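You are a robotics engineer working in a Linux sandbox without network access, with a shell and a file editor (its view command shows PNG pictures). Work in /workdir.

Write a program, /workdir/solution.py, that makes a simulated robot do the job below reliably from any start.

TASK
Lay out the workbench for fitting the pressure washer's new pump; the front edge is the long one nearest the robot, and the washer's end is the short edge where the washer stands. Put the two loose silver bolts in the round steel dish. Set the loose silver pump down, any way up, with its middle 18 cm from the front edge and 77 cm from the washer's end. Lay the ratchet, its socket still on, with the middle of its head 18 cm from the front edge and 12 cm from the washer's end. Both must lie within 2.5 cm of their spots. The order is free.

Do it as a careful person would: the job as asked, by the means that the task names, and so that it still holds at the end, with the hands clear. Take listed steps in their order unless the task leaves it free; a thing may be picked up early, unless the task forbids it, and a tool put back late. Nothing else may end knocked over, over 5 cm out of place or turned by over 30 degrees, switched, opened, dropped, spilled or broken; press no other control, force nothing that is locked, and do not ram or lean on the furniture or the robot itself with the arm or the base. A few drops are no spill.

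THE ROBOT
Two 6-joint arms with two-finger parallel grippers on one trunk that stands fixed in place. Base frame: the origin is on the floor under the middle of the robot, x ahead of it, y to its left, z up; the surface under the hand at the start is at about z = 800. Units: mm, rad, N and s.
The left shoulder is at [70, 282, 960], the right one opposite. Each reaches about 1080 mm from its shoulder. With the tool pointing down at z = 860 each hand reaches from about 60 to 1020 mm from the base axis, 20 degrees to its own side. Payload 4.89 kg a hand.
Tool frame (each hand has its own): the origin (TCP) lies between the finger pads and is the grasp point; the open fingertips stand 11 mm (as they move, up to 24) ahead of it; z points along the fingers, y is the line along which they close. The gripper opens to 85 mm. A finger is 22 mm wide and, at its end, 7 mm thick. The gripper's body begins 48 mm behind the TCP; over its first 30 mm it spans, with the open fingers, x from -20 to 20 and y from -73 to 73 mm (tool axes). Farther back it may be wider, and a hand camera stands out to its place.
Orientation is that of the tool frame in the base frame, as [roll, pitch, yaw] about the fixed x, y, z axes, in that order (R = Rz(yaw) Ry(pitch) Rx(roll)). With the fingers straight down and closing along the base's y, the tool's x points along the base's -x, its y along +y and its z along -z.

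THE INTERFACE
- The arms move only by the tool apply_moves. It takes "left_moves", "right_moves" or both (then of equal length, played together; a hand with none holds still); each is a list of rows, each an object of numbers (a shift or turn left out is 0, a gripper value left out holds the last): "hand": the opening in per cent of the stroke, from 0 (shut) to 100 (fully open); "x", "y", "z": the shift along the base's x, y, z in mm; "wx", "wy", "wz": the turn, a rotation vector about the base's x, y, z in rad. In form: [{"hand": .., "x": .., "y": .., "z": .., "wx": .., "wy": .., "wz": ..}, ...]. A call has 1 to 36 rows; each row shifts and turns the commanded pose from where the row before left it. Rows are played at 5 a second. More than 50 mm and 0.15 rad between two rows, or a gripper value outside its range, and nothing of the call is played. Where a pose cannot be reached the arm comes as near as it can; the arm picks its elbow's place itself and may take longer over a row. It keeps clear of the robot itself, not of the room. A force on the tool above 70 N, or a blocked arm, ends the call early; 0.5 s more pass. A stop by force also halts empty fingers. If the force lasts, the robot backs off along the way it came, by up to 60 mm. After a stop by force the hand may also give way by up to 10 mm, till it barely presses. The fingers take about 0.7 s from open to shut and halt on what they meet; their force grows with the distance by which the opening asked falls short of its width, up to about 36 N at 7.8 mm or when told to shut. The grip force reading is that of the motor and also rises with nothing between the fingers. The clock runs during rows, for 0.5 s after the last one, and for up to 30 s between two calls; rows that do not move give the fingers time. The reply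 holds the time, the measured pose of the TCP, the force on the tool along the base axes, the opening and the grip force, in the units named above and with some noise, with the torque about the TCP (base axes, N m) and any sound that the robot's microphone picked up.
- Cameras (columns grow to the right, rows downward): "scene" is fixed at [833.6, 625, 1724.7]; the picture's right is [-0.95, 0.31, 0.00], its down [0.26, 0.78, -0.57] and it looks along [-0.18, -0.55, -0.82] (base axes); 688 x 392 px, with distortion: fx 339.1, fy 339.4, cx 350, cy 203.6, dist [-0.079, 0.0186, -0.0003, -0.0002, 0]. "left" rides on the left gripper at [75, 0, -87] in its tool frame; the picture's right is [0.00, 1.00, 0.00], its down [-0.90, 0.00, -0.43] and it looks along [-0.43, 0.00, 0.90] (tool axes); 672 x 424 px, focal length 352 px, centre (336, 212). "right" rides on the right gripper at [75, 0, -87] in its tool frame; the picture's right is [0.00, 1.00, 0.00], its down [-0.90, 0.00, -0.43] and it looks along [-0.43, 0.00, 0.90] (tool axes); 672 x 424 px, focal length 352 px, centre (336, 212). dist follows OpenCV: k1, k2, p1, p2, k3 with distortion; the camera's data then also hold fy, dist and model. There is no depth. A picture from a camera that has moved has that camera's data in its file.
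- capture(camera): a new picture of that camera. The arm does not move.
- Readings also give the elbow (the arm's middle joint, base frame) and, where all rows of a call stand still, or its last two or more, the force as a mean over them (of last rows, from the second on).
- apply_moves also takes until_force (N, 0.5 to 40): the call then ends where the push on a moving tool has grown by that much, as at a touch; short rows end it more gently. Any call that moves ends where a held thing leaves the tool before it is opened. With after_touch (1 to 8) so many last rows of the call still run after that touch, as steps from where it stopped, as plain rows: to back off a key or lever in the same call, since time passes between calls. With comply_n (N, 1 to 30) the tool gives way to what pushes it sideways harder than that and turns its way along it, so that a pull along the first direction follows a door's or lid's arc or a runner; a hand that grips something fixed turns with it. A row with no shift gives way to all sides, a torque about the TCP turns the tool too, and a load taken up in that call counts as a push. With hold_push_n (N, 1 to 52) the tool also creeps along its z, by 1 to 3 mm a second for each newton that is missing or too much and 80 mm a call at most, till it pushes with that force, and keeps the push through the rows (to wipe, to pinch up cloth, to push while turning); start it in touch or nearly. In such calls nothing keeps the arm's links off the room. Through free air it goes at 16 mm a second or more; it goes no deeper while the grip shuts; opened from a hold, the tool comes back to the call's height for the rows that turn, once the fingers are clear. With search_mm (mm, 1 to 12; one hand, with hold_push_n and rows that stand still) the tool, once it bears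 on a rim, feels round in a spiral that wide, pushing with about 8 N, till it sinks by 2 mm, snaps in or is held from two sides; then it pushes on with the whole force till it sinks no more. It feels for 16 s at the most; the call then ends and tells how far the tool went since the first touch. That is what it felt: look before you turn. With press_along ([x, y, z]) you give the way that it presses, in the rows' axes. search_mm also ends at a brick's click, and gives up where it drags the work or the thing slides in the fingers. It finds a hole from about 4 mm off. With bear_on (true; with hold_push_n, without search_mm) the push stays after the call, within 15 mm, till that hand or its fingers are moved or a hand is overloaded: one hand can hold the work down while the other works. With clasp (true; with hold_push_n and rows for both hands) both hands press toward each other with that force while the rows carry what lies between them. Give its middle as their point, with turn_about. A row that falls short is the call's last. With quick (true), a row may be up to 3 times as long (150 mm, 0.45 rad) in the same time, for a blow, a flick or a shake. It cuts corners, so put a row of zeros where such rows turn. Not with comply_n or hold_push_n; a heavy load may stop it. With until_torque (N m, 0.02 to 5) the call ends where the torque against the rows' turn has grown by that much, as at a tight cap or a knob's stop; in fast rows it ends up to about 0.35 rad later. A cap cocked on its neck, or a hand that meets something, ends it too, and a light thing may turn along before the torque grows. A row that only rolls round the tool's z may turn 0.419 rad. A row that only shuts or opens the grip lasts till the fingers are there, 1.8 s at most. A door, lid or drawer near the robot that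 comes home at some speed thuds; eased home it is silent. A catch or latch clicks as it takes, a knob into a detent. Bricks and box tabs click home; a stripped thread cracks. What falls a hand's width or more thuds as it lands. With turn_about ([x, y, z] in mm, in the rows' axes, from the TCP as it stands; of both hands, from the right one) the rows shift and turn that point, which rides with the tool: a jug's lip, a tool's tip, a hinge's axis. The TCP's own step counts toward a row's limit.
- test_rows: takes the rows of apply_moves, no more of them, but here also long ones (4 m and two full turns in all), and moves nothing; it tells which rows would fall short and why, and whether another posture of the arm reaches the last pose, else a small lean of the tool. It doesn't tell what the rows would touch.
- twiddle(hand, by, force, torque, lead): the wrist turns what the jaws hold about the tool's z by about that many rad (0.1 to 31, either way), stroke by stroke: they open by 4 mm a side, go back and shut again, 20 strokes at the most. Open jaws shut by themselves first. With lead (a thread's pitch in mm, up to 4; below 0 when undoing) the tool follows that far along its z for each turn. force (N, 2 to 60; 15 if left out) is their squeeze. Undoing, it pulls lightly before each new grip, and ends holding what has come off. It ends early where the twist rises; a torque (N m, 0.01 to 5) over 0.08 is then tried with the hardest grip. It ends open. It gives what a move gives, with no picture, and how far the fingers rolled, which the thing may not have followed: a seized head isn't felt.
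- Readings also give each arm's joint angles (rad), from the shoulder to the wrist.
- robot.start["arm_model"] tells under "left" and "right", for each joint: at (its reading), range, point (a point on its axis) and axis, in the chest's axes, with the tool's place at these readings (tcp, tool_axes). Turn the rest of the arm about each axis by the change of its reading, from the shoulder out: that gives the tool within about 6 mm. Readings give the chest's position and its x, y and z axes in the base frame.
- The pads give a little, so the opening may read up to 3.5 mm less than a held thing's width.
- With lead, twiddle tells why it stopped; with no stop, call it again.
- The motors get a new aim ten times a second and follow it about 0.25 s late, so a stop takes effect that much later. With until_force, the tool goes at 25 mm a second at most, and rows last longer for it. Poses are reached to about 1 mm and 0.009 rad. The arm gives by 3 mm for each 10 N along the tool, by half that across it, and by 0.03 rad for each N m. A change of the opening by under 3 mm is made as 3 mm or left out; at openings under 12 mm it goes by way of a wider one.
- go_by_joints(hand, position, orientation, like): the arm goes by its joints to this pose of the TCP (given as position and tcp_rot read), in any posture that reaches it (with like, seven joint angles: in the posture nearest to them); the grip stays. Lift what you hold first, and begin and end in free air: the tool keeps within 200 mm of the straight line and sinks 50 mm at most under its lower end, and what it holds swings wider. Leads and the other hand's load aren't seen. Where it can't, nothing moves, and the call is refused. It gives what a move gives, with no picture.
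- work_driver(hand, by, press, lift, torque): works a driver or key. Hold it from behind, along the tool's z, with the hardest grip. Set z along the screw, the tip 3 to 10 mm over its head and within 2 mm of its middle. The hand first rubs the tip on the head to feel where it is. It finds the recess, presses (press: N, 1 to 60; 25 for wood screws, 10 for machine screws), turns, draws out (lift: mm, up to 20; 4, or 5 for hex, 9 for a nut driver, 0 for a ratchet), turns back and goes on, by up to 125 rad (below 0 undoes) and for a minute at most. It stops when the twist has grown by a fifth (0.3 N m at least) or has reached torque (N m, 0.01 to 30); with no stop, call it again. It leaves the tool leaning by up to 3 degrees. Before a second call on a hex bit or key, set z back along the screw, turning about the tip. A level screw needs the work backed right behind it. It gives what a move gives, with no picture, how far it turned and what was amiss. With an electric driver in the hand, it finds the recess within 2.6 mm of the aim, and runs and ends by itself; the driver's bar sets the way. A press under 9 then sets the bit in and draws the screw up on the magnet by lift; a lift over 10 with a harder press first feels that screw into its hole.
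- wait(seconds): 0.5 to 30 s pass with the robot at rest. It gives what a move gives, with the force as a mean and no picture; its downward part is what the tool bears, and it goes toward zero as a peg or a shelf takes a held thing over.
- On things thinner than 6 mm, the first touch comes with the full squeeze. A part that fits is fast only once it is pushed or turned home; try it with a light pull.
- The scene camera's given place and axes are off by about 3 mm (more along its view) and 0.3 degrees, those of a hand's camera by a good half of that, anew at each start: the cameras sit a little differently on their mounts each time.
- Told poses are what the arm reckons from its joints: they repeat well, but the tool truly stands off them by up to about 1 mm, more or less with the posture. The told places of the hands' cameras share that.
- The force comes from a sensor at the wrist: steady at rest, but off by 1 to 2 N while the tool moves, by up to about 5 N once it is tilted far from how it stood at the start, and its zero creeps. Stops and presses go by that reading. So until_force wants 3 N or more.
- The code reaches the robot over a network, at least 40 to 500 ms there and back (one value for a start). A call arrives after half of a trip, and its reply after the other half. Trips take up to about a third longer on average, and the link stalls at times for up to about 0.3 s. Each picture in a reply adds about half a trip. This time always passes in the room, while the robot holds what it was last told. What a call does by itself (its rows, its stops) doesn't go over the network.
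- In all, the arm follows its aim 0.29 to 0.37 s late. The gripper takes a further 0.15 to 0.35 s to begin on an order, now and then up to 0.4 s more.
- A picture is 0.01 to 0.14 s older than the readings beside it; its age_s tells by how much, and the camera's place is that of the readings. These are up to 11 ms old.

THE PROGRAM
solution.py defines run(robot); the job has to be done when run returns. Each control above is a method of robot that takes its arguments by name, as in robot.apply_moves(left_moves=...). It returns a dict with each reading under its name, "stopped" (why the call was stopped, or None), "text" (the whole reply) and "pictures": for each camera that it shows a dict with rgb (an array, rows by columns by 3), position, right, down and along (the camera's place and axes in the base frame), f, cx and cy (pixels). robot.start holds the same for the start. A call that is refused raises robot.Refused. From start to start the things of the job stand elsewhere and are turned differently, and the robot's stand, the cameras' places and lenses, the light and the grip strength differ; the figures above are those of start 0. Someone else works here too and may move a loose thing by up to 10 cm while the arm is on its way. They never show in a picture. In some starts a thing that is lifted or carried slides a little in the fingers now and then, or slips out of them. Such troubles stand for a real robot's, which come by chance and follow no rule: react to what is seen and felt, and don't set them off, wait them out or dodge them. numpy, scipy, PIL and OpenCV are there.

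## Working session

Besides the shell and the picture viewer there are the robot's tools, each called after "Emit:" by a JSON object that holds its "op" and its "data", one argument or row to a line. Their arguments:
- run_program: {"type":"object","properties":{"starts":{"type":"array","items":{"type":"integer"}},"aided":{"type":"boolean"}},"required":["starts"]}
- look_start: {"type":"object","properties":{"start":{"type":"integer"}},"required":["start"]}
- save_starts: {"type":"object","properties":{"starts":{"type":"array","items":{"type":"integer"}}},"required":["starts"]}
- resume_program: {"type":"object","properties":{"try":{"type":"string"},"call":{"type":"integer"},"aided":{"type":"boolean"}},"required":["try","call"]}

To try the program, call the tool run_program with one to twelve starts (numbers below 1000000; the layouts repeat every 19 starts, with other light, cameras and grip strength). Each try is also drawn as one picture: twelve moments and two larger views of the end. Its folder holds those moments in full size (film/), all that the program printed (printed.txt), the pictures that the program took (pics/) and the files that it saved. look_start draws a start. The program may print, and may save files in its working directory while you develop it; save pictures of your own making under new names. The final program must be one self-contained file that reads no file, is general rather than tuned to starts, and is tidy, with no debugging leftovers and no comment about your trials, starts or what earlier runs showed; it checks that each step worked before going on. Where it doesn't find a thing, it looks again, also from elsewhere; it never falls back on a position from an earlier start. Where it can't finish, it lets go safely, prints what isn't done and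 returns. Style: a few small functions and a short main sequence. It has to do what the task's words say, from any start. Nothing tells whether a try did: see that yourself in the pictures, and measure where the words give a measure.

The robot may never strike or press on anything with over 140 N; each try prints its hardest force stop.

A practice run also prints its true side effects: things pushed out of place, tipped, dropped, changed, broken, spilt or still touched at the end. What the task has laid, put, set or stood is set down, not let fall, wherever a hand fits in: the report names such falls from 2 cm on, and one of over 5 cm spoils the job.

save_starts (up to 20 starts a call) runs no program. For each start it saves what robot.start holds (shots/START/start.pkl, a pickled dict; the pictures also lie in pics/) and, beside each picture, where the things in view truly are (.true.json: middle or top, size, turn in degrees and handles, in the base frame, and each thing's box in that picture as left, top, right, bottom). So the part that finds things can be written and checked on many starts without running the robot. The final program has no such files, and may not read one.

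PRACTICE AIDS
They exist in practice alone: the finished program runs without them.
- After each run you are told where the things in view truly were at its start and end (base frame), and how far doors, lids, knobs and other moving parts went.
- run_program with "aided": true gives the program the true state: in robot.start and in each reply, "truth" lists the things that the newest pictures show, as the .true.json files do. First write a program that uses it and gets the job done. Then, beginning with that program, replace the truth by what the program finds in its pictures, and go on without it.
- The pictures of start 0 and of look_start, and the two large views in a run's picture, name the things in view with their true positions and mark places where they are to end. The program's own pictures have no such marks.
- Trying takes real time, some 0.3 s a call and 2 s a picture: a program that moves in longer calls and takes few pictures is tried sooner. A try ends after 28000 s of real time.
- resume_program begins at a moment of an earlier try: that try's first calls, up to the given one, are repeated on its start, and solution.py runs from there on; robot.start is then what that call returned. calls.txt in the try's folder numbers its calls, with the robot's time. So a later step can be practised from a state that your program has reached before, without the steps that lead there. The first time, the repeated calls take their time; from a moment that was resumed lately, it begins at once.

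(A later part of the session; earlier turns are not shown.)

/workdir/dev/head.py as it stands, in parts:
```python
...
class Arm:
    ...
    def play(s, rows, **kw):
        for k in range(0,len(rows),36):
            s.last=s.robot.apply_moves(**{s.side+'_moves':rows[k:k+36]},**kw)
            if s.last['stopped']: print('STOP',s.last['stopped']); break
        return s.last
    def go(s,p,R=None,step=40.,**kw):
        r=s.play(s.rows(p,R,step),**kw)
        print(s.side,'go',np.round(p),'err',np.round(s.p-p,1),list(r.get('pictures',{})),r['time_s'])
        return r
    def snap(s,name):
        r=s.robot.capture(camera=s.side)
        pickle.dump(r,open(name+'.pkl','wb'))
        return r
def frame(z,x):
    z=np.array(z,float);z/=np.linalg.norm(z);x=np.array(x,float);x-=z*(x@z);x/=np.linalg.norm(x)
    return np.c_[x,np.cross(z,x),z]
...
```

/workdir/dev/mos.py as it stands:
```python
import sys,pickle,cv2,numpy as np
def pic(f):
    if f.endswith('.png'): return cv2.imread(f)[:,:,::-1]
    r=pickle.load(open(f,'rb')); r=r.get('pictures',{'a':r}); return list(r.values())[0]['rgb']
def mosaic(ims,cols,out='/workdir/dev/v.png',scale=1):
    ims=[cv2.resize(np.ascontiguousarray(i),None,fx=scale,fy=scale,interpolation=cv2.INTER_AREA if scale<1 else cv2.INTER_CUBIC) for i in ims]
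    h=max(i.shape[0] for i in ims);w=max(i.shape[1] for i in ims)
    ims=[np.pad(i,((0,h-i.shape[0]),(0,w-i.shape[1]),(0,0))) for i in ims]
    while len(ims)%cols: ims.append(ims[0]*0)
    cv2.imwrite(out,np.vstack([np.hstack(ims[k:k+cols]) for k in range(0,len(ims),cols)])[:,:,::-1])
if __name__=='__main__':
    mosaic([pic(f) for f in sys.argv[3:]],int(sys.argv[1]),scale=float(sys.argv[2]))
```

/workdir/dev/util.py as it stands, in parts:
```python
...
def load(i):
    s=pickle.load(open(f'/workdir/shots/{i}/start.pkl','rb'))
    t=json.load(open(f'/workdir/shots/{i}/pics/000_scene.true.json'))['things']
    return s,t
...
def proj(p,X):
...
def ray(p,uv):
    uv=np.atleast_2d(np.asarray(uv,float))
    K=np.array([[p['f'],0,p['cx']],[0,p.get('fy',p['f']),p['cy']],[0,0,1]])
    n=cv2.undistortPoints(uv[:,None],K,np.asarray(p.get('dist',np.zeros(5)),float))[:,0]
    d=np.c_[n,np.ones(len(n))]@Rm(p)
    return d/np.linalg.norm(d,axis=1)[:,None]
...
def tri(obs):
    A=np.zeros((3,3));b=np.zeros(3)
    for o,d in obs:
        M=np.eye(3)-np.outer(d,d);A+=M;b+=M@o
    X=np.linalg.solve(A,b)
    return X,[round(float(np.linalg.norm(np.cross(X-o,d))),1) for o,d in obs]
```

View /workdir/dev/v.png

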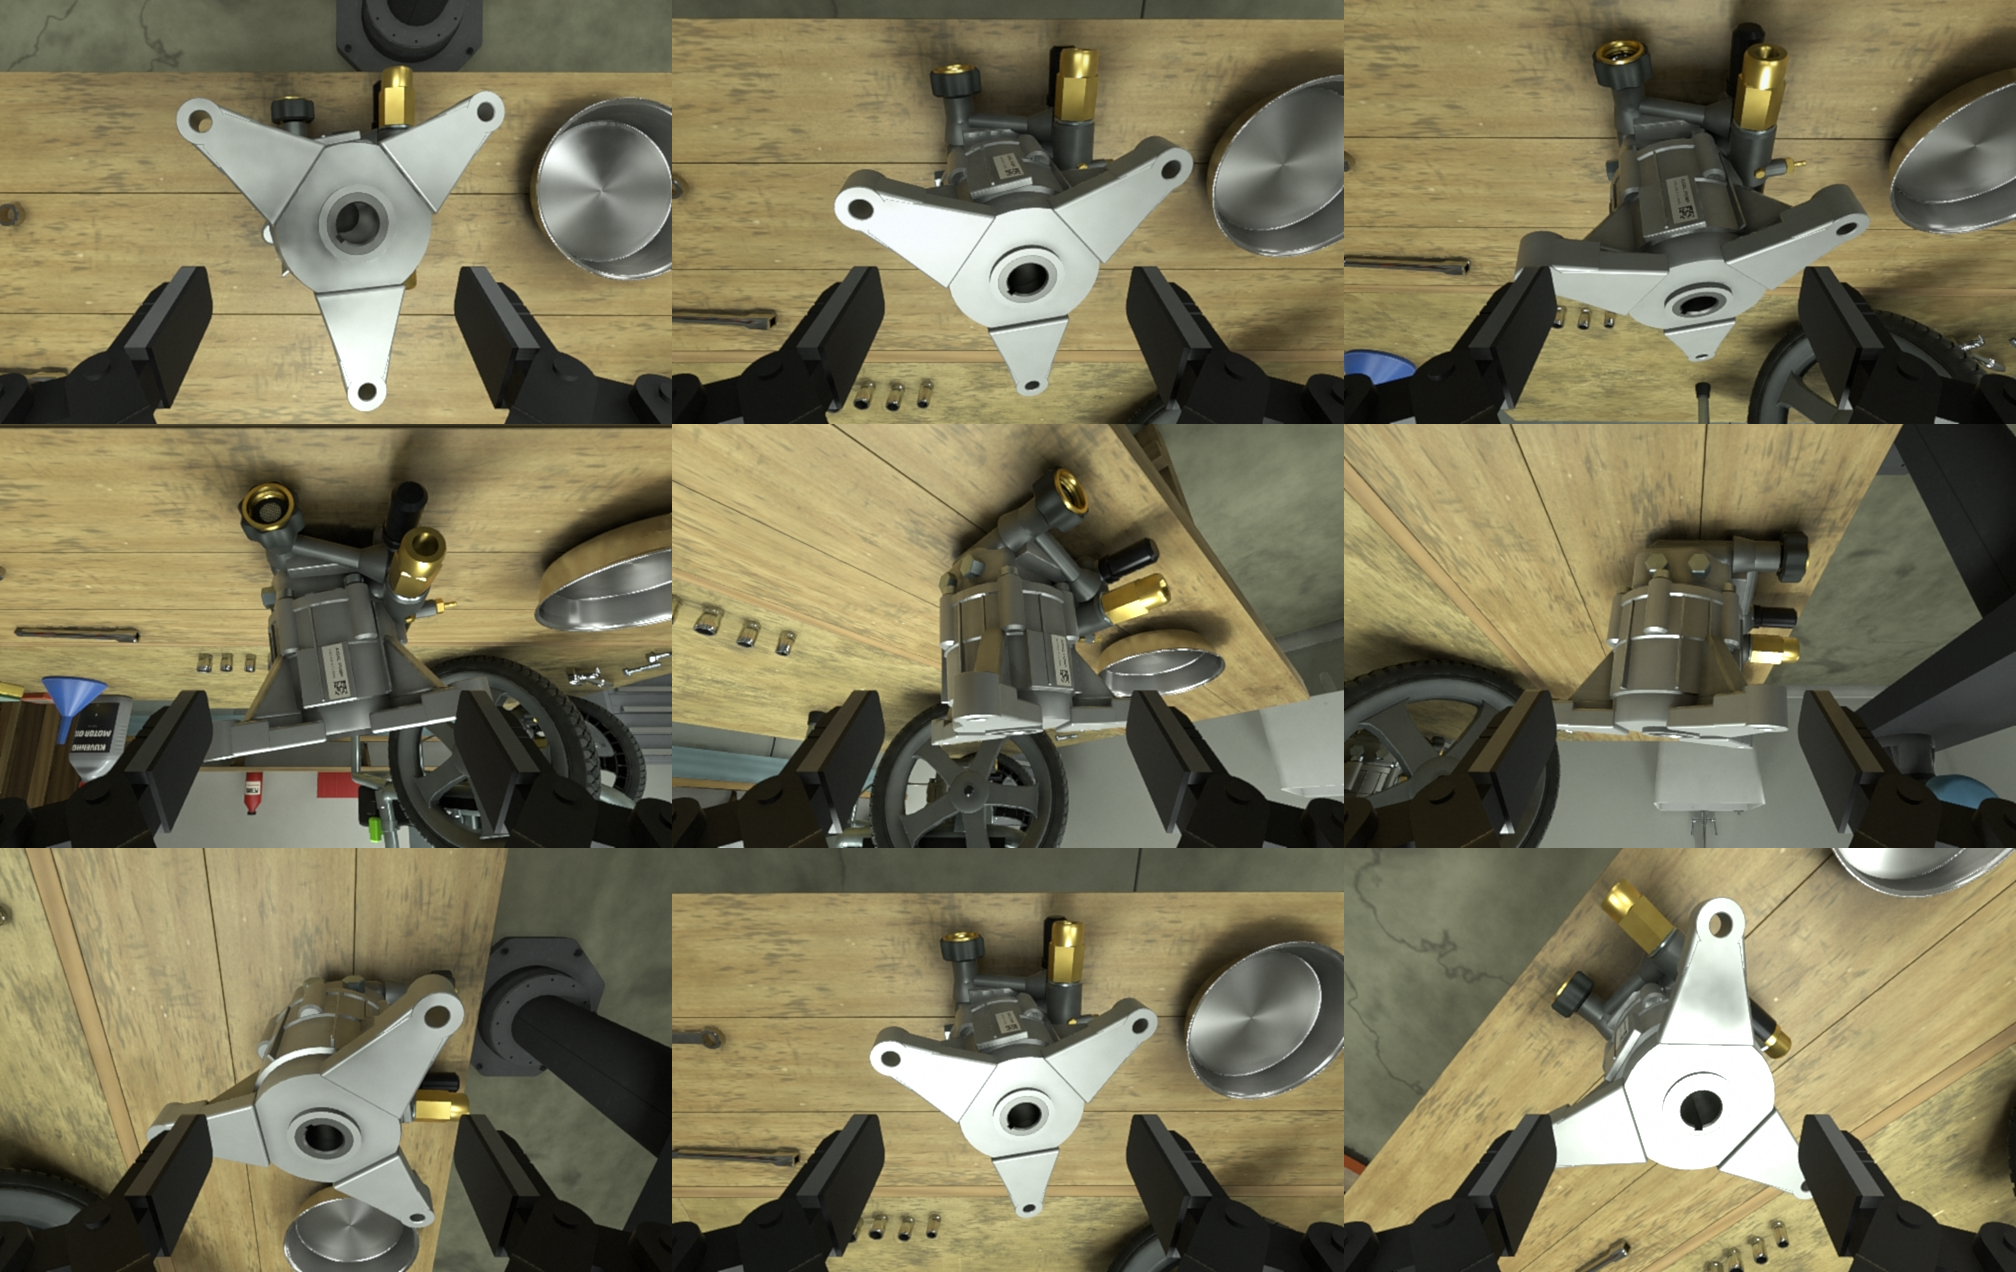

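```bash
cd /workdir/dev; cat > b.py <<'E'
from util import *
from mos import mosaic
P=[pickle.load(open(f'../runs/002_start4/pump{k}.pkl','rb'))['pictures']['right'] for k in range(9)]
def T(name,pts):
    obs=[]
    for k,uv in pts.items():
        uv=np.array(uv,float)-[672*(k%3),424*(k//3)]
        obs.append((np.array(P[k]['position']),ray(P[k],uv)[0]))
    X,e=tri(obs); print(name,X.round(1),e); return X
a=T('earR',{0:(200,121),1:(860,208),6:(437,1016),7:(890,1058)})
b=T('earL',{0:(486,111),1:(1171,169),2:(1846,229),6:(418,1218),7:(1139,1026),8:(1720,923)})
c=T('earF',{0:(367,391),1:(1032,385),2:(1703,356),7:(1028,1208)})
o=T('bore',{0:(357,223),1:(1027,279),2:(1701,305),6:(325,1137),7:(1023,1115),8:(1701,1109)})
n=np.cross(b-a,c-a);n/=np.linalg.norm(n);n*=np.sign(n[2]);print(n,(o-a)@n)
ex=c-o;ex-=n*(ex@n);ex/=np.linalg.norm(ex);ey=np.cross(n,ex);F=np.c_[ex,ey,n]
for q in(a,b,c): l=(q-o)@F;print(l.round(1),np.hypot(*l[:2]),np.degrees(np.arctan2(l[1],l[0])))
print('centre',(np.array([596,-222,869])-o)@F,'sleeve',(np.array([599,-213,921])-o)@F,'nut',(np.array([508,-260,820])-o)@F)
pickle.dump((o,F),open('pumpframe.pkl','wb'))
ims=[]
for k,dz in((0,-3),(8,-3)):
    g=np.mgrid[-110:130:.3,-120:120:.3].reshape(2,-1).T
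    X=o+np.c_[g,np.full(len(g),dz)]@F.T
    uv=proj(P[k],X).astype(np.float32).reshape(800,800,2)
    im=cv2.remap(P[k]['rgb'],uv[...,0],uv[...,1],cv2.INTER_CUBIC)
    for t in range(-100,130,20):
        cv2.line(im,(0,int((t+110)/.3)),(800,int((t+110)/.3)),(255,0,0) if t==0 else (0,160,255),1);cv2.line(im,(int((t+120)/.3),0),(int((t+120)/.3),800),(255,0,0) if t==0 else (0,160,255),1)
    ims.append(im)
for k in (3,5):
    im=(255*(P[k]['rgb'][20:380,170:530]/255.)**.7).astype(np.uint8); ims.append(cv2.resize(im,(800,800),interpolation=cv2.INTER_CUBIC))
mosaic(ims,2)
E
python3 b.py
```

```text
earR [ 551.4 -287.4  960.1] [0.2, 0.7, 1.2, 0.5]
earL [ 540.3 -140.   937.6] [0.3, 0.4, 0.3, 1.2, 0.5, 1.4]
earF [ 694.6 -204.6  937.4] [0.1, 0.3, 1.0, 0.6]
bore [ 601.3 -210.4  944.3] [0.4, 0.4, 1.2, 0.3, 0.6, 0.5]
[0.06650524 0.15544299 0.98560364] -0.3150441243467859
[-55.6 -74.6   0.3] 93.07706073275861 -126.68172661485426
[-55.9  74.8   0.3] 93.39183412316821 126.74624057076224
[93.7  0.   0.3] 93.70335533689403 2.5749785082892536e-16
centre [ -0.20675803   0.29665053 -76.34459289] sleeve [ -0.6635256    1.12145505 -23.49470112] nut [ -86.36281492  -23.3606155  -136.39846559]
```

View /workdir/dev/v.png

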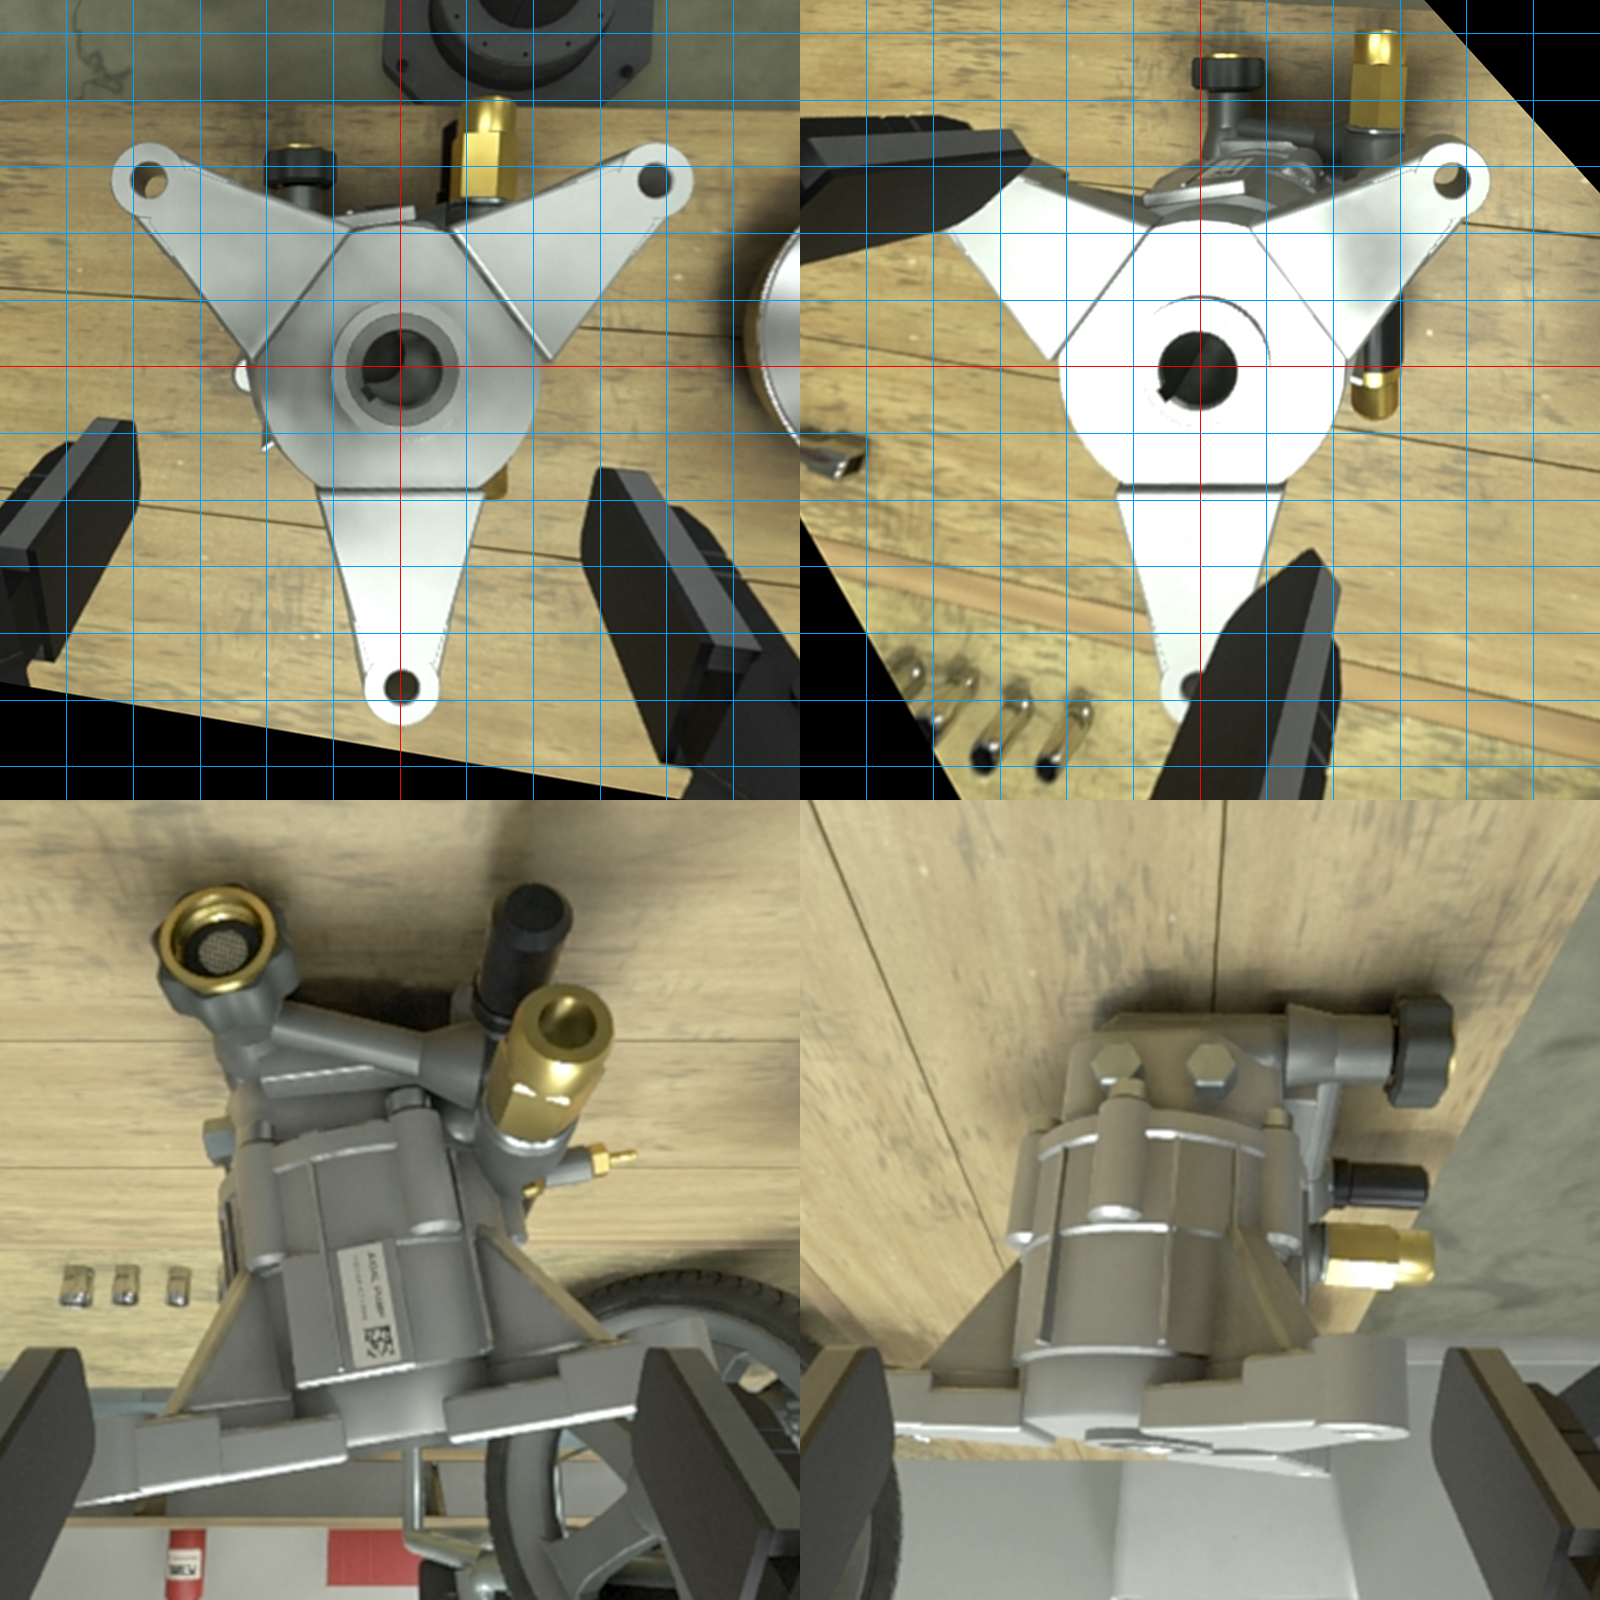

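```bash
cd /workdir; cat dev/head.py > solution.py; cat >> solution.py <<'E'
def rz(a): return Rot.from_euler('z',a,degrees=True).as_matrix()
def ry(a): return Rot.from_euler('y',a,degrees=True).as_matrix()
def show(r,s,tag): print(tag,r['time_s'],r[s+'_position'],'F',r[s+'_wrist_force'],'T',r[s+'_wrist_torque'],'w',r[s+'_grip_width'],r[s+'_finger_force'],r['stopped'])
def truth(robot,cam,*names):
    r=robot.capture(camera=cam)
    for o in r['truth']:
        if o['name'] in names: print('   ',o['name'],o['centre'],o.get('yaw'),o.get('tilt'),o.get('axis'))
def run(robot):
    L,Rr=Arm(robot,'left'),Arm(robot,'right')
    D=frame([0,0,-1],[-1,0,0])
    # start 4: corner (470,420)
    k=0
    for p,az,tilt in [([600,400,1050],-20,45),([620,480,1050],-40,60),([620,300,1080],-5,60),([560,250,1080],-25,45)]:
        L.go(p,rz(az)@ry(-tilt)@D); L.snap(f'w{k}'); k+=1
    L.go([600,330,1050],D)
    L.go([620,330,1000],rz(-80)@D)
    L.go([640,330,980],rz(-160)@D)
    for p,az,tilt in [([700,280,980],20,35),([800,290,930],20,35),([900,290,890],15,40),([800,290,930],20,35),([640,330,980],20,0)]:
        r=L.go(p,rz(az)@ry(-tilt)@rz(180)@D); print(r['left_joint angles']); L.snap(f'w{k}'); k+=1
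    o=np.array([601.3,-210.4,944.3]); n=np.array([0.0665,0.1554,0.9856]); ex=np.array([694.6,-204.6,937.4])-o
    R=frame(-n,-ex); ex=-R[:,0]
    Rr.last=L.last
    Rr.go(o+ex*40+n*80,R); truth(robot,'right','new pump','new pump drive sleeve')
    show(Rr.go(o+ex*40-n*7,R,until_force=8),'right','down')
    show(Rr.go(o+ex*23-n*7,R,until_force=8),'right','in'); truth(robot,'right','new pump','new pump drive sleeve')
    show(Rr.play([{'hand':0}]+[{}]*3),'right','shut'); truth(robot,'right','new pump','new pump drive sleeve')
    for k in range(5):
        show(Rr.play([{'z':2}]*2+[{}]*3),'right','lift')
    truth(robot,'right','new pump','new pump drive sleeve')
    show(Rr.play([{'y':-10}]*12+[{}]*3),'right','carry');truth(robot,'right','new pump','new pump drive sleeve')
    show(robot.wait(seconds=10),'right','wait');truth(robot,'right','new pump','new pump drive sleeve')
    for k in range(6):
        show(Rr.play([{'z':-2}]*2+[{}]*3),'right','lower')
    truth(robot,'right','new pump','new pump drive sleeve')
    show(Rr.play([{'hand':100}]+[{}]*3),'right','open')
    Rr.go(Rr.p+ex*15); Rr.go(Rr.p+n*80);truth(robot,'right','new pump','new pump drive sleeve')
E
```

```text
(no output)
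```

Emit:
{"op": "run_program", "data": {
  "starts": [4],
  "aided": true
}}

```text
start 4: the program ran to its end; ended at 74 s after 49 calls; force stops 0; side effects: none; picture: runs/003_start4/film.png
truly, at the start (base frame, mm): pump bolt middle [845.0, 287.0, 806.0], turned -138.0 degrees; steel parts dish middle [577.0, 18.0, 821.0], turned -11.0 degrees; pump bolt middle [932.0, 317.0, 806.0], turned 30.0 degrees; new pump middle [596.0, -222.0, 869.0], turned -86.0 degrees; workbench top [882.0, -324.0, 800.0], turned -90.0 degrees; ratchet middle [990.0, 274.0, 813.0], turned -126.0 degrees; new pump drive sleeve middle [599.0, -213.0, 921.0], turned to 35.0 degrees (shut 0.0, open 360.0); new pump soap barb middle [564.0, -145.0, 855.0], slid to 0.0 (shut 0.0, open 0.0); new pump inlet nut middle [508.0, -260.0, 820.0], turned to 18.7 degrees (shut 0.0, open 360.0); hose coupler middle [943.0, 246.0, 1169.0], turned -135.0 degrees; right washer wheel middle [885.0, -14.0, 953.0], turned to 0.0 degrees (shut 0.0, open 360.0)
truly, at the end (base frame, mm): pump bolt middle [845.0, 287.0, 806.0], turned -138.0 degrees; steel parts dish middle [577.0, 18.0, 821.0], turned -11.0 degrees; pump bolt middle [932.0, 317.0, 806.0], turned 30.0 degrees; new pump middle [589.0, -345.0, 869.0], turned -87.0 degrees; workbench top [882.0, -324.0, 800.0], turned -90.0 degrees; ratchet middle [990.0, 274.0, 813.0], turned -126.0 degrees; new pump drive sleeve middle [592.0, -337.0, 922.0], turned to 35.0 degrees (shut 0.0, open 360.0); new pump inlet nut middle [501.0, -382.0, 818.0], turned to 30.9 degrees (shut 0.0, open 360.0); socket middle [865.0, -320.0, 813.0], turned -115.0 degrees; socket middle [869.0, -356.0, 813.0], turned -95.0 degrees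; socket middle [865.0, -392.0, 813.0], turned -75.0 degrees; socket middle [869.0, -428.0, 813.0], turned -55.0 degrees; extension bar middle [752.0, -550.0, 807.0], turned 2.0 degrees; socket middle [928.0, 219.0, 817.0], turned -126.0 degrees; hose coupler middle [943.0, 246.0, 1169.0], turned -135.0 degrees; spanner middle [600.0, -600.0, 804.0], turned -90.0 degrees
truly, parts that move: new pump drive sleeve turns from 0 (shut) to 360 (open) degrees: 35 at the start, 35 to 35 on the way, 35 at the end; new pump soap barb slides from 0 (shut) to 0 (open) mm: 0 at the start, 0 to 0 on the way, 0 at the end; new pump inlet nut turns from 0 (shut) to 360 (open) degrees: 18.7 at the start, 18.7 to 31.8 on the way, 30.9 at the end; right washer wheel turns from 0 (shut) to 360 (open) degrees: 0 at the start, 0 to 0 on the way, 0 at the end; right engine lug slides from 0 (shut) to 0 (open) mm: 0 at the start, 0 to 0 on the way, 0 at the end; fuel tank slides from 0 (shut) to 0 (open) mm: -0 at the start, -0 to -0 on the way, -0 at the end; old pump inlet nut turns from 0 (shut) to 360 (open) degrees: -0 at the start, -0 to -0 on the way, -0 at the end; left washer wheel turns from 0 (shut) to 360 (open) degrees: 0 at the start, 0 to 0 on the way, 0 at the end
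1.1
in 31.1 [624.4, -210.2, 935.7] F [0.1, 0.2, -0.2] T [-0.02, 0.03, 0.01] w 85.2 0.1 None
    new pump [596.0, -222.0, 869.0] -86.0 10 None
    new pump drive sleeve [599.0, -213.0, 921.0] None None [0.07, 0.16, 0.99]
shut 33.2 [624.5, -209.4, 936.2] F [0.2, 3.2, 0.6] T [-0.05, 0.01, 0.03] w 81.6 24.6 None
    new pump [596.0, -222.0, 869.0] -86.0 10 None
    new pump drive sleeve [599.0, -213.0, 921.0] None None [0.07, 0.16, 0.99]
lift 35.0 [624.1, -210.0, 936.2] F [-0.3, 2.3, -10.8] T [0.27, -0.12, -0.04] w 81.6 24.5 None
lift 36.7 [623.8, -210.6, 938.0] F [-1.4, -0.1, -20.1] T [0.01, -0.26, -0.01] w 81.6 24.1 None
lift 38.5 [624.0, -210.5, 941.4] F [-0.4, 0.0, -19.6] T [-0.1, -0.22, 0.01] w 81.2 23.3 None
lift 40.2 [624.3, -210.6, 945.7] F [-0.3, 0.3, -20.2] T [-0.01, -0.26, -0.02] w 80.8 22.4 None
lift 42.5 [624.9, -210.0, 950.6] F [1.5, 1.9, -16.8] T [-0.08, -0.23, -0.05] w 78.8 24.1 None
    new pump [599.0, -224.0, 877.0] -86.0 9 None
    new pump drive sleeve [597.0, -215.0, 929.0] None None [-0.04, 0.16, 0.99]
carry 46.4 [624.2, -330.1, 955.7] F [-0.6, 1.0, -18.9] T [0.02, -0.24, -0.12] w 76.0 21.5 None
    new pump [591.0, -343.0, 876.0] -88.0 8 None
    new pump drive sleeve [591.0, -336.0, 929.0] None None [-0.01, 0.13, 0.99]
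wait 57.0 [624.2, -330.1, 955.7] F [-0.6, 1.2, -19.0] T [0.0, -0.23, -0.1] w 76.0 21.6 None
    new pump [591.0, -343.0, 876.0] -88.0 8 None
    new pump drive sleeve [591.0, -336.0, 929.0] None None [-0.01, 0.13, 0.99]
lower 58.9 [625.3, -330.2, 953.2] F [1.7, 0.9, -13.8] T [-0.15, -0.27, 0.0] w 75.6 21.3 None
lower 60.6 [625.1, -330.3, 949.2] F [2.4, 1.4, -13.1] T [-0.13, -0.22, 0.01] w 75.2 20.5 None
lower 62.3 [625.9, -330.6, 948.6] F [4.3, -1.8, -5.8] T [0.26, -0.12, 0.06] w 75.2 20.7 None
lower 64.0 [626.9, -330.9, 947.8] F [5.7, -3.5, 0.9] T [0.52, -0.01, 0.13] w 75.2 20.2 None
lower 65.8 [627.0, -330.8, 947.7] F [4.7, -2.5, 9.0] T [0.11, 0.01, 0.14] w 75.2 20.4 None
lower 68.1 [628.1, -331.2, 945.4] F [4.7, -2.1, 12.7] T [-0.01, 0.15, 0.02] w 74.8 25.0 None
    new pump [588.0, -345.0, 869.0] -87.0 9 None
    new pump drive sleeve [592.0, -337.0, 922.0] None None [0.06, 0.15, 0.99]
open 71.4 [627.8, -330.8, 945.9] F [-0.2, -0.1, 0.2] T [0.02, -0.04, 0.02] w 85.2 0.1 None
right go [ 643. -330.  945.] err [ -3.6   0.6 -14.1] [] 72.3
right go [ 644. -317. 1009.] err [ 0.1  0.4 -0. ] [] 73.5
    new pump [589.0, -345.0, 869.0] -87.0 9 None
    new pump drive sleeve [592.0, -337.0, 922.0] None None [0.06, 0.15, 0.99]
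```

```bash
cd /workdir; head -24 runs/003_start4/printed.txt; python3 dev/mos.py 3 1 runs/003_start4/w?.pkl
```

```text
left go [ 600  400 1050] err [ 0.  -1.   0.5] [] 2.1
left go [ 620  480 1050] err [ 0.   1.  -0.3] [] 3.9
left go [ 620  300 1080] err [-0.6 -0.5  0.8] [] 5.7
left go [ 560  250 1080] err [0.3 0.4 0.2] [] 7.3
left go [ 600  330 1050] err [ 0.1 -0.4 -0.5] [] 9.5
left go [ 620  330 1000] err [ 0.4  0.2 -0.2] [] 12.4
left go [640 330 980] err [-0.4  0.3  0. ] [] 15.4
left go [700 280 980] err [ 0.7 -0.4 -0.3] [] 17.1
[0.106, 0.316, 0.0, 1.913, 2.793, 1.831, -2.761]
left go [800 290 930] err [0.2 0.1 0.8] [] 18.5
[0.07, 0.569, 0.0, 1.672, 2.813, 1.805, -2.786]
left go [900 290 890] err [-0.3  0.5 -0.8] [] 20.0
[0.051, 0.813, 0.0, 1.415, 2.901, 1.77, -2.904]
left go [800 290 930] err [-0.3 -0.7  0.5] [] 21.7
[0.072, 0.569, 0.0, 1.676, 2.822, 1.808, -2.789]
left go [640 330 980] err [ 0.3 -0.6 -0.3] [] 23.6
[-0.075, 0.26, 0.0, 1.7, 1.958, 1.569, -2.871]
right go [ 646. -196. 1020.] err [-0.6 -0.3  0.3] [] 25.4
    new pump [596.0, -222.0, 869.0] -86.0 10 None
    new pump drive sleeve [599.0, -213.0, 921.0] None None [0.07, 0.16, 0.99]
right go [ 641. -209.  934.] err [-0.1  0.3 -0.4] [] 29.7
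down 29.7 [640.5, -208.7, 933.9] F [0.1, 0.2, 0.2] T [-0.03, 0.01, 0.02] w 85.2 0.0 None
right go [ 624. -210.  936.] err [ 0.7 -0.1  0.1] [] 31.1
in 31.1 [624.4, -210.2, 935.7] F [0.1, 0.2, -0.2] T [-0.02, 0.03, 0.01] w 85.2 0.1 None
```

View /workdir/dev/v.png

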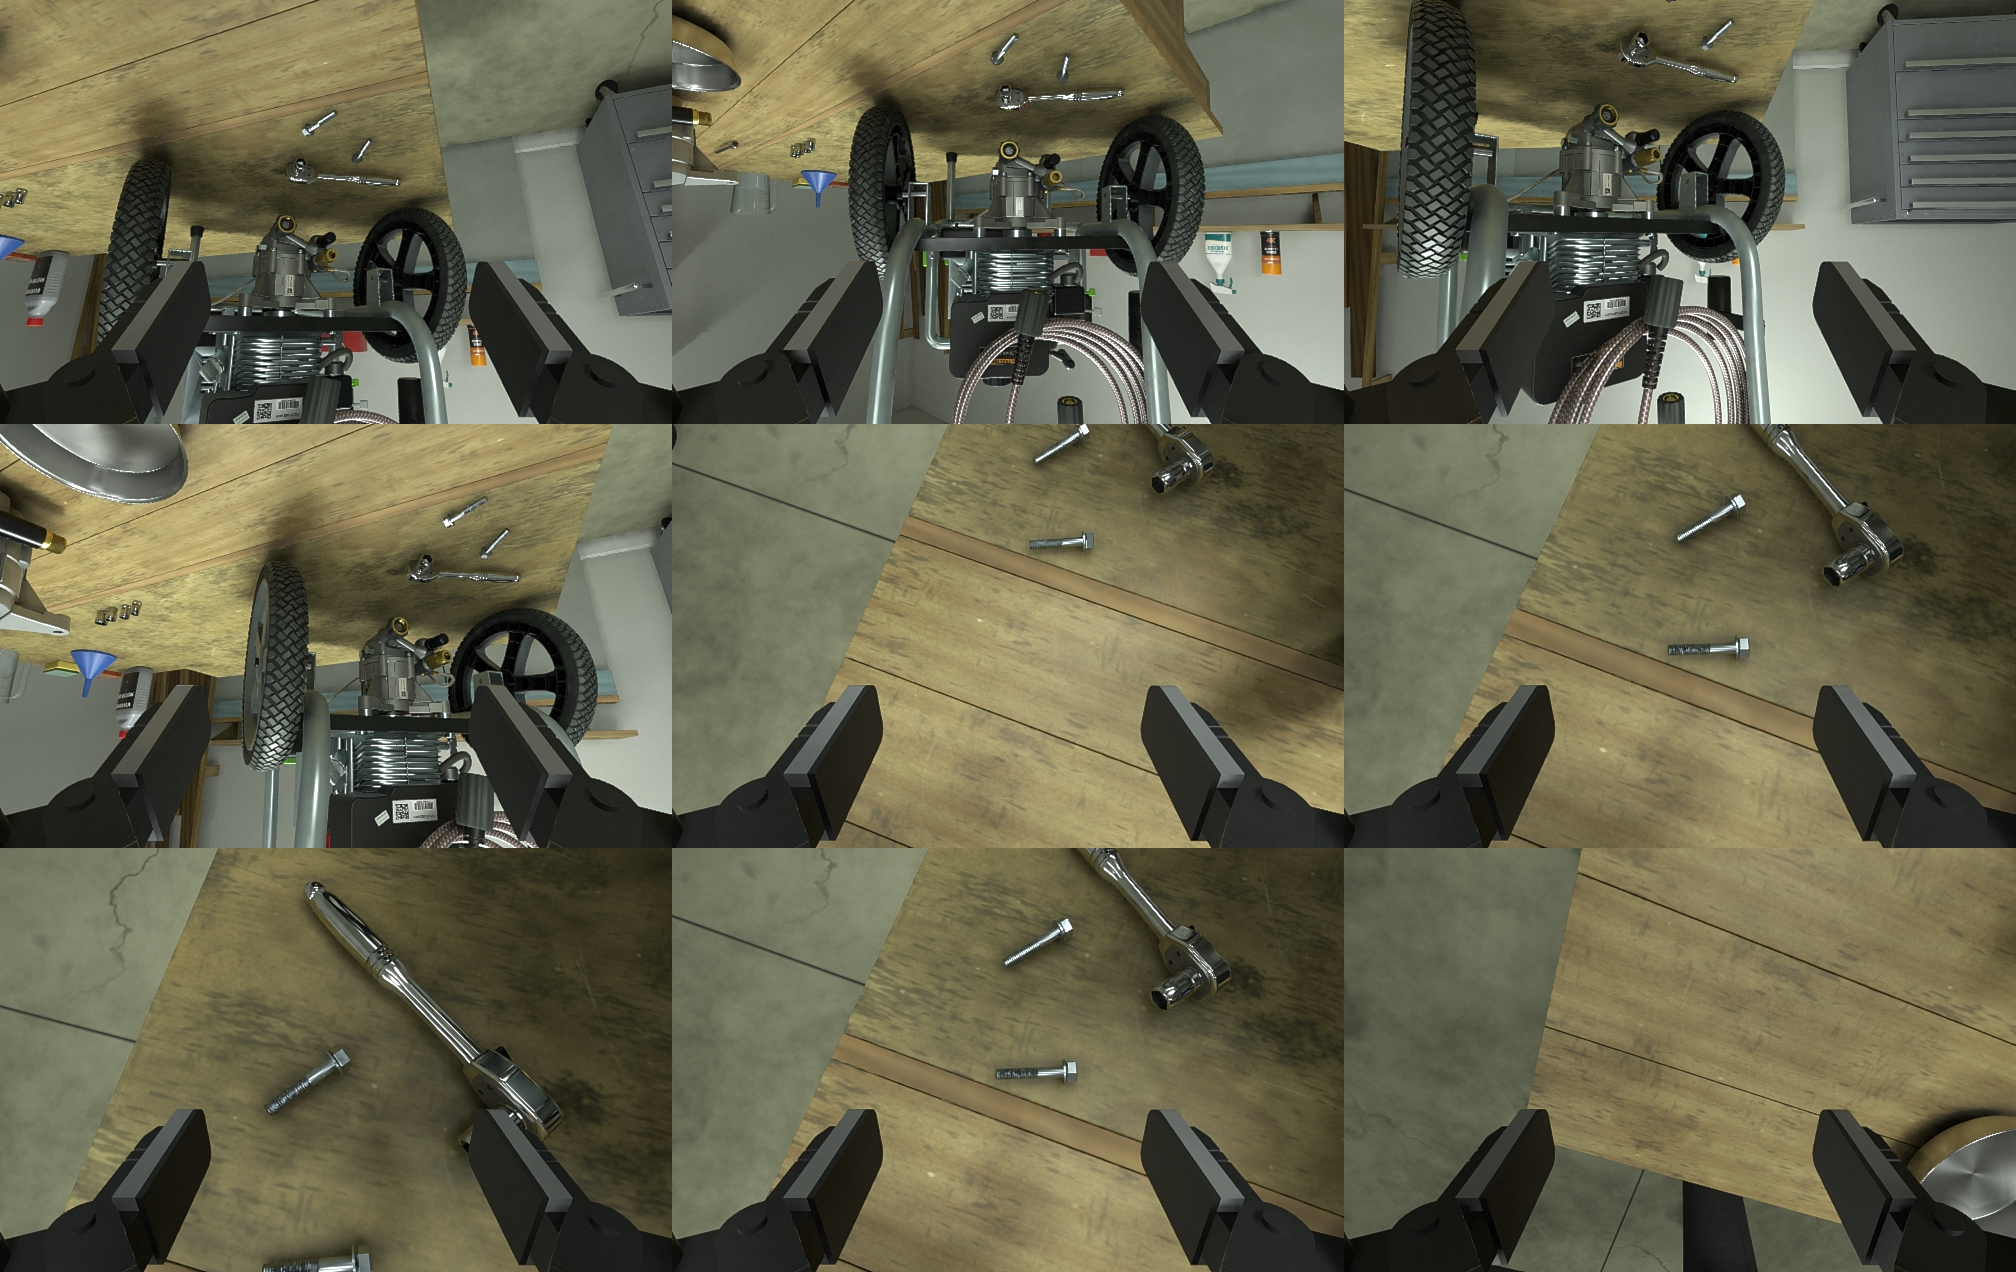

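```bash
cd /workdir/dev; cat > b.py <<'E'
from util import *
from mos import mosaic
Q=[pickle.load(open(f'../runs/003_start4/w{k}.pkl','rb')) for k in range(9)]
P=[q['pictures']['left'] for q in Q]
C=np.array([470,420,800])
def uv_(X): return np.array([(X[0]+X[1])/2**.5,(X[1]-X[0])/2**.5,X[2]]).round()
def T(name,pts):
    obs=[]
    for k,uv in pts.items():
        uv=np.array(uv,float)-[672*(k%3),424*(k//3)]
        obs.append((np.array(P[k]['position']),ray(P[k],uv)[0]))
    X,e=tri(obs); print(name,(X-C).round(1),'uv',uv_(X-C),e); return X
T('rbend',{1:(905,240),2:(1490,205),3:(313,705)})
T('lbend',{0:(412,325),1:(1133,238),2:(1740,228)})
T('coupler',{0:(322,381),1:(1035,293),2:(1668,279),3:(478,776)})
T('inlet',{0:(285,225),1:(1009,150),2:(1606,116),3:(400,627)})
T('outlet',{0:(328,258),1:(1055,177),2:(1655,155),3:(444,659)})
T('hose',{1:(1055,323),2:(1690,310)})
T('b1 head',{4:(1091,541),5:(1745,648),7:(1072,1072)})
T('b1 tip',{4:(1030,545),5:(1668,651),7:(997,1074)})
T('b2 head',{5:(1741,500),6:(345,1054),7:(1068,925)})
T('b2 tip',{5:(1678,540),6:(268,1109),7:(1006,962)})
T('sock end',{4:(1159,485),5:(1832,577),7:(1158,998)})
seen=set()
for q in Q:
    for o in q['truth']:
        if o['name'] not in seen and 'centre' in o and ('wheel' in o['name'] or 'old' in o['name'] or 'hose' in o['name']):
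            seen.add(o['name']);print(o['name'],np.array(o['centre'])-C,uv_(np.array(o['centre'])-C),o.get('corners'))
ims=[]
h=np.array([np.cos(np.radians(54)),np.sin(np.radians(54)),0]);s=np.array([-h[1],h[0],0])
for k in (6,5):
    g=np.mgrid[-50:60:.2,-120:120:.2].reshape(2,-1).T
    X=np.array([990,274,814])+np.outer(g[:,0],s)+np.outer(g[:,1],h)
    uv=proj(P[k],X).astype(np.float32).reshape(550,1200,2)
    im=cv2.remap(P[k]['rgb'],uv[...,0],uv[...,1],cv2.INTER_CUBIC)
    for t in range(-120,130,20):
        cv2.line(im,(0,int((t+50)/.2)),(1200,int((t+50)/.2)),(255,0,0) if t==0 else (0,160,255),1);cv2.line(im,(int((t+120)/.2),0),(int((t+120)/.2),800),(255,0,0) if t==0 else (0,160,255),1)
    ims.append(im)
mosaic(ims,1)
E
python3 b.py
```

```text
rbend [ 374.9 -333.6  225.1] uv [  29. -501.  225.] [5.6, 3.1, 2.6]
lbend [598.5 -65.  235. ] uv [ 377. -469.  235.] [4.7, 7.1, 3.0]
coupler [ 473.7 -161.8  306.2] uv [ 221. -449.  306.] [3.9, 2.0, 1.6, 2.4]
inlet [ 540.2 -263.1   71.9] uv [ 196. -568.   72.] [1.9, 1.6, 2.5, 3.1]
outlet [ 591.7 -200.5  122. ] uv [ 277. -560.  122.] [4.9, 2.8, 3.2, 1.7]
hose [ 488.9 -136.7  345.5] uv [ 249. -442.  346.] [0.3, 0.3]
b1 head [ 384.7 -156.3   17.2] uv [ 161. -383.   17.] [1.2, 0.4, 0.8]
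b1 tip [ 366.6 -109.7   11.8] uv [ 182. -337.   12.] [0.5, 0.7, 0.4]
b2 head [ 481.5 -120.3   19.3] uv [ 255. -426.   19.] [0.4, 0.2, 0.4]
b2 tip [442.9 -87.9  12.3] uv [ 251. -375.   12.] [0.8, 0.5, 0.7]
sock end [ 450.1 -194.6   21. ] uv [ 181. -456.   21.] [1.3, 0.8, 1.4]
hose coupler [ 473. -174.  369.] [ 211. -457.  369.] None
right washer wheel [ 415. -434.  153.] [ -13. -600.  153.] None
old pump inlet nut [ 546. -267.   76.] [ 197. -575.   76.] None
old pump [ 623. -311.  137.] [ 221. -660.  137.] None
left washer wheel [ 744. -107.  153.] [ 450. -602.  153.] None
```

View /workdir/dev/v.png

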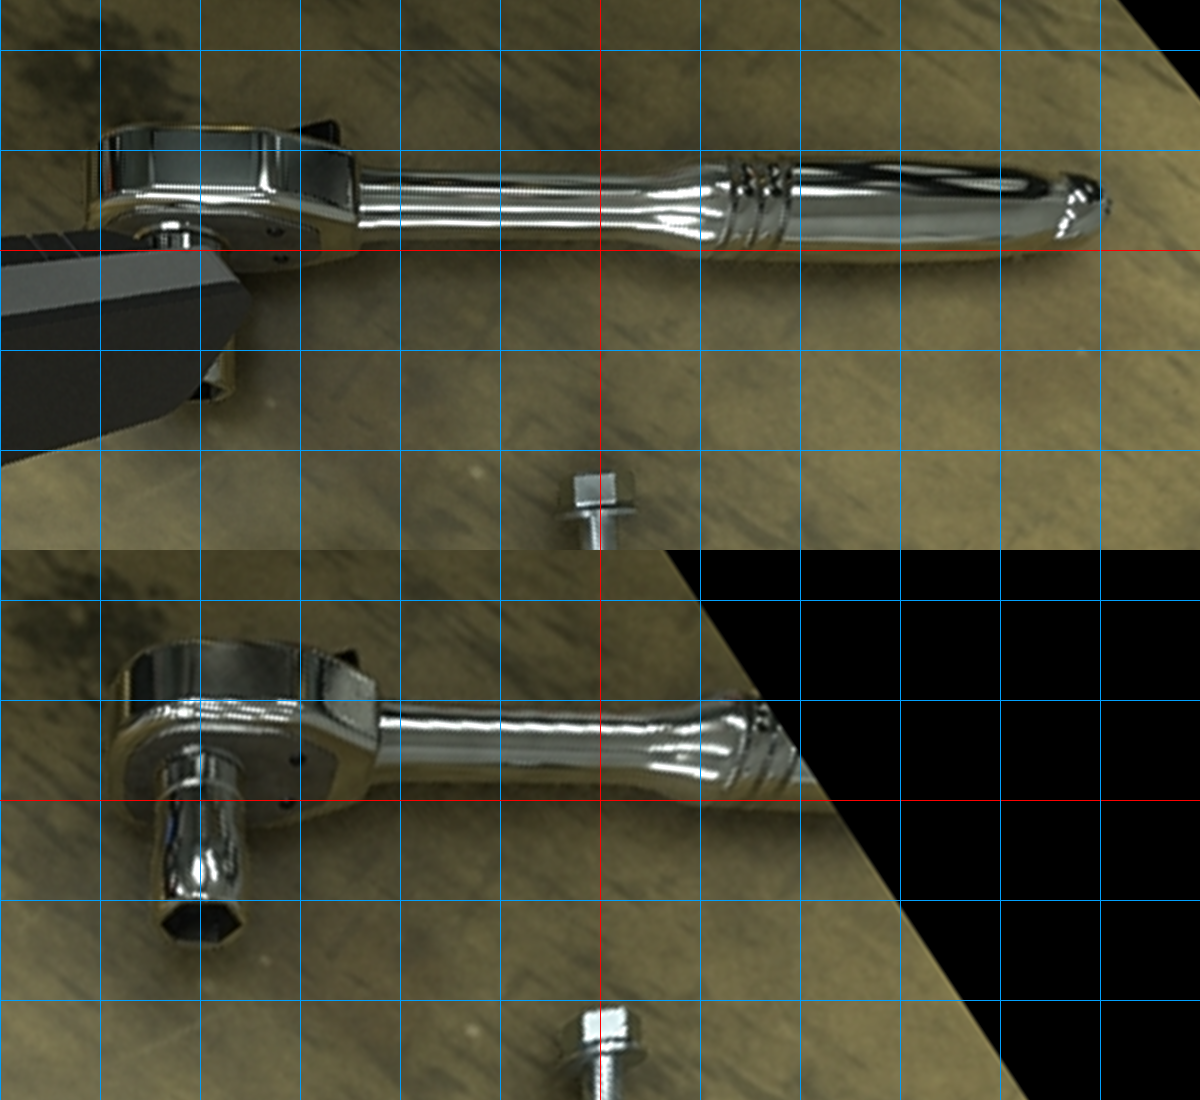

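```bash
cd /workdir; cat > dev/head.py <<'E'
import pickle, time
import numpy as np
from scipy.spatial.transform import Rotation as Rot
class Arm:
    def __init__(s, robot, side):
        s.robot, s.side, s.last = robot, side, robot.start
        s.sync()
    def sync(s): s.cp,s.cR=s.p,s.R
    @property
    def p(s): return np.array(s.last[s.side+'_position'],float)
    @property
    def R(s): return Rot.from_euler('xyz', s.last[s.side+'_tcp_rot']).as_matrix()
    def rows(s, p, R=None, step=40., turn=.13):
        d=np.asarray(p,float)-s.cp
        w=np.zeros(3) if R is None else Rot.from_matrix(R@s.cR.T).as_rotvec()
        n=max(1,int(np.ceil(max(np.linalg.norm(d)/step,np.linalg.norm(w)/turn))))
        return [dict(zip(('x','y','z','wx','wy','wz'),map(float,np.r_[d,w]/n))) for _ in range(n)]
    def play(s, rows, **kw):
        for k in range(0,len(rows),36):
            s.last=s.robot.apply_moves(**{s.side+'_moves':rows[k:k+36]},**kw)
            if s.last['stopped']: print('STOP',s.last['stopped']); s.sync(); break
            for r in rows[k:k+36]:
                s.cp=s.cp+[r.get(a,0) for a in 'xyz']; s.cR=Rot.from_rotvec([r.get('w'+a,0) for a in 'xyz']).as_matrix()@s.cR
        return s.last
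    def go(s,p,R=None,step=40.,**kw):
        r=s.play(s.rows(p,R,step),**kw)
        if np.linalg.norm(s.p-p)>3: print(s.side,'go',np.round(p),'err',np.round(s.p-p,1),r['time_s'])
        return r
    def snap(s,name):
        r=s.robot.capture(camera=s.side)
        pickle.dump(r,open(name+'.pkl','wb'))
        return r
def frame(z,x):
    z=np.array(z,float);z/=np.linalg.norm(z);x=np.array(x,float);x-=z*(x@z);x/=np.linalg.norm(x)
    return np.c_[x,np.cross(z,x),z]
CAMP=np.array([75,0,-87.]); CAMZ=np.array([-.43,0,.903])
def view(target,R,dist):
    return np.asarray(target,float)-R@CAMZ*dist-R@CAMP
def rz(a): return Rot.from_euler('z',a,degrees=True).as_matrix()
def ry(a): return Rot.from_euler('y',a,degrees=True).as_matrix()
D=frame([0,0,-1],[-1,0,0])
def show(r,s,tag): print(tag,r['time_s'],r[s+'_position'],'F',r[s+'_wrist_force'],'T',r[s+'_wrist_torque'],'w',r[s+'_grip_width'],r[s+'_finger_force'],r['stopped'] or '')
def find(r,name): return [o for o in r['truth'] if o['name']==name]
E
cat dev/head.py > solution.py; cat >> solution.py <<'E'
def pump(r,say=True):
    a,b=find(r,'new pump')[0],find(r,'new pump drive sleeve')[0]
    n=np.array(b['axis']);n/=np.linalg.norm(n)
    if say: print('    pump',a['centre'],a['yaw'],b['axis'])
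    o=np.array(a['centre'])+76.3*n
    ey=-np.array([np.cos(np.radians(a['yaw'])),np.sin(np.radians(a['yaw'])),0]);ey[2]=-(ey@n)/n[2]
    ex=np.cross(ey,n);ex/=np.linalg.norm(ex)
    return o,n,ex
def run(robot):
    L,Rr=Arm(robot,'left'),Arm(robot,'right')
    L.go([540,330,1100],D)
    o,n,ex=pump(robot.start)
    Rr.go(view(o,D,260),D); o,n,ex=pump(Rr.snap('p0'))
    R=frame(-n,-ex)
    Rr.go(o+ex*40+n*80,R); o,n,ex=pump(Rr.snap('p1'));R=frame(-n,-ex)
    Rr.go(o+ex*40+n*30,R)
    Rr.go(o+ex*40-n*9,R,until_force=8)
    show(Rr.go(o+ex*23-n*9,R,until_force=8),'right','in')
    show(Rr.play([{'hand':0}]+[{}]*3),'right','shut'); pump(Rr.snap('p2'))
    show(Rr.play([{'z':1.5}]*10+[{}]*3),'right','lift');pump(Rr.snap('p3'))
    show(Rr.play([{'y':-v} for v in [2,4,6]+[8]*10+[6,4,2]]+[{}]*3),'right','carry');pump(Rr.snap('p4'))
    show(Rr.play([{'y':v} for v in [2,4,6]+[8]*10+[6,4,2]]+[{}]*3),'right','carry');pump(Rr.snap('p5'))
    show(Rr.play([{'z':-1.5}]*20,until_force=15),'right','lower')
    show(Rr.play([{'hand':100}]+[{}]*3),'right','open')
    Rr.go(Rr.cp+ex*15); Rr.go(Rr.cp+n*80);pump(Rr.snap('p6'))
E
```

```text
(no output)
```

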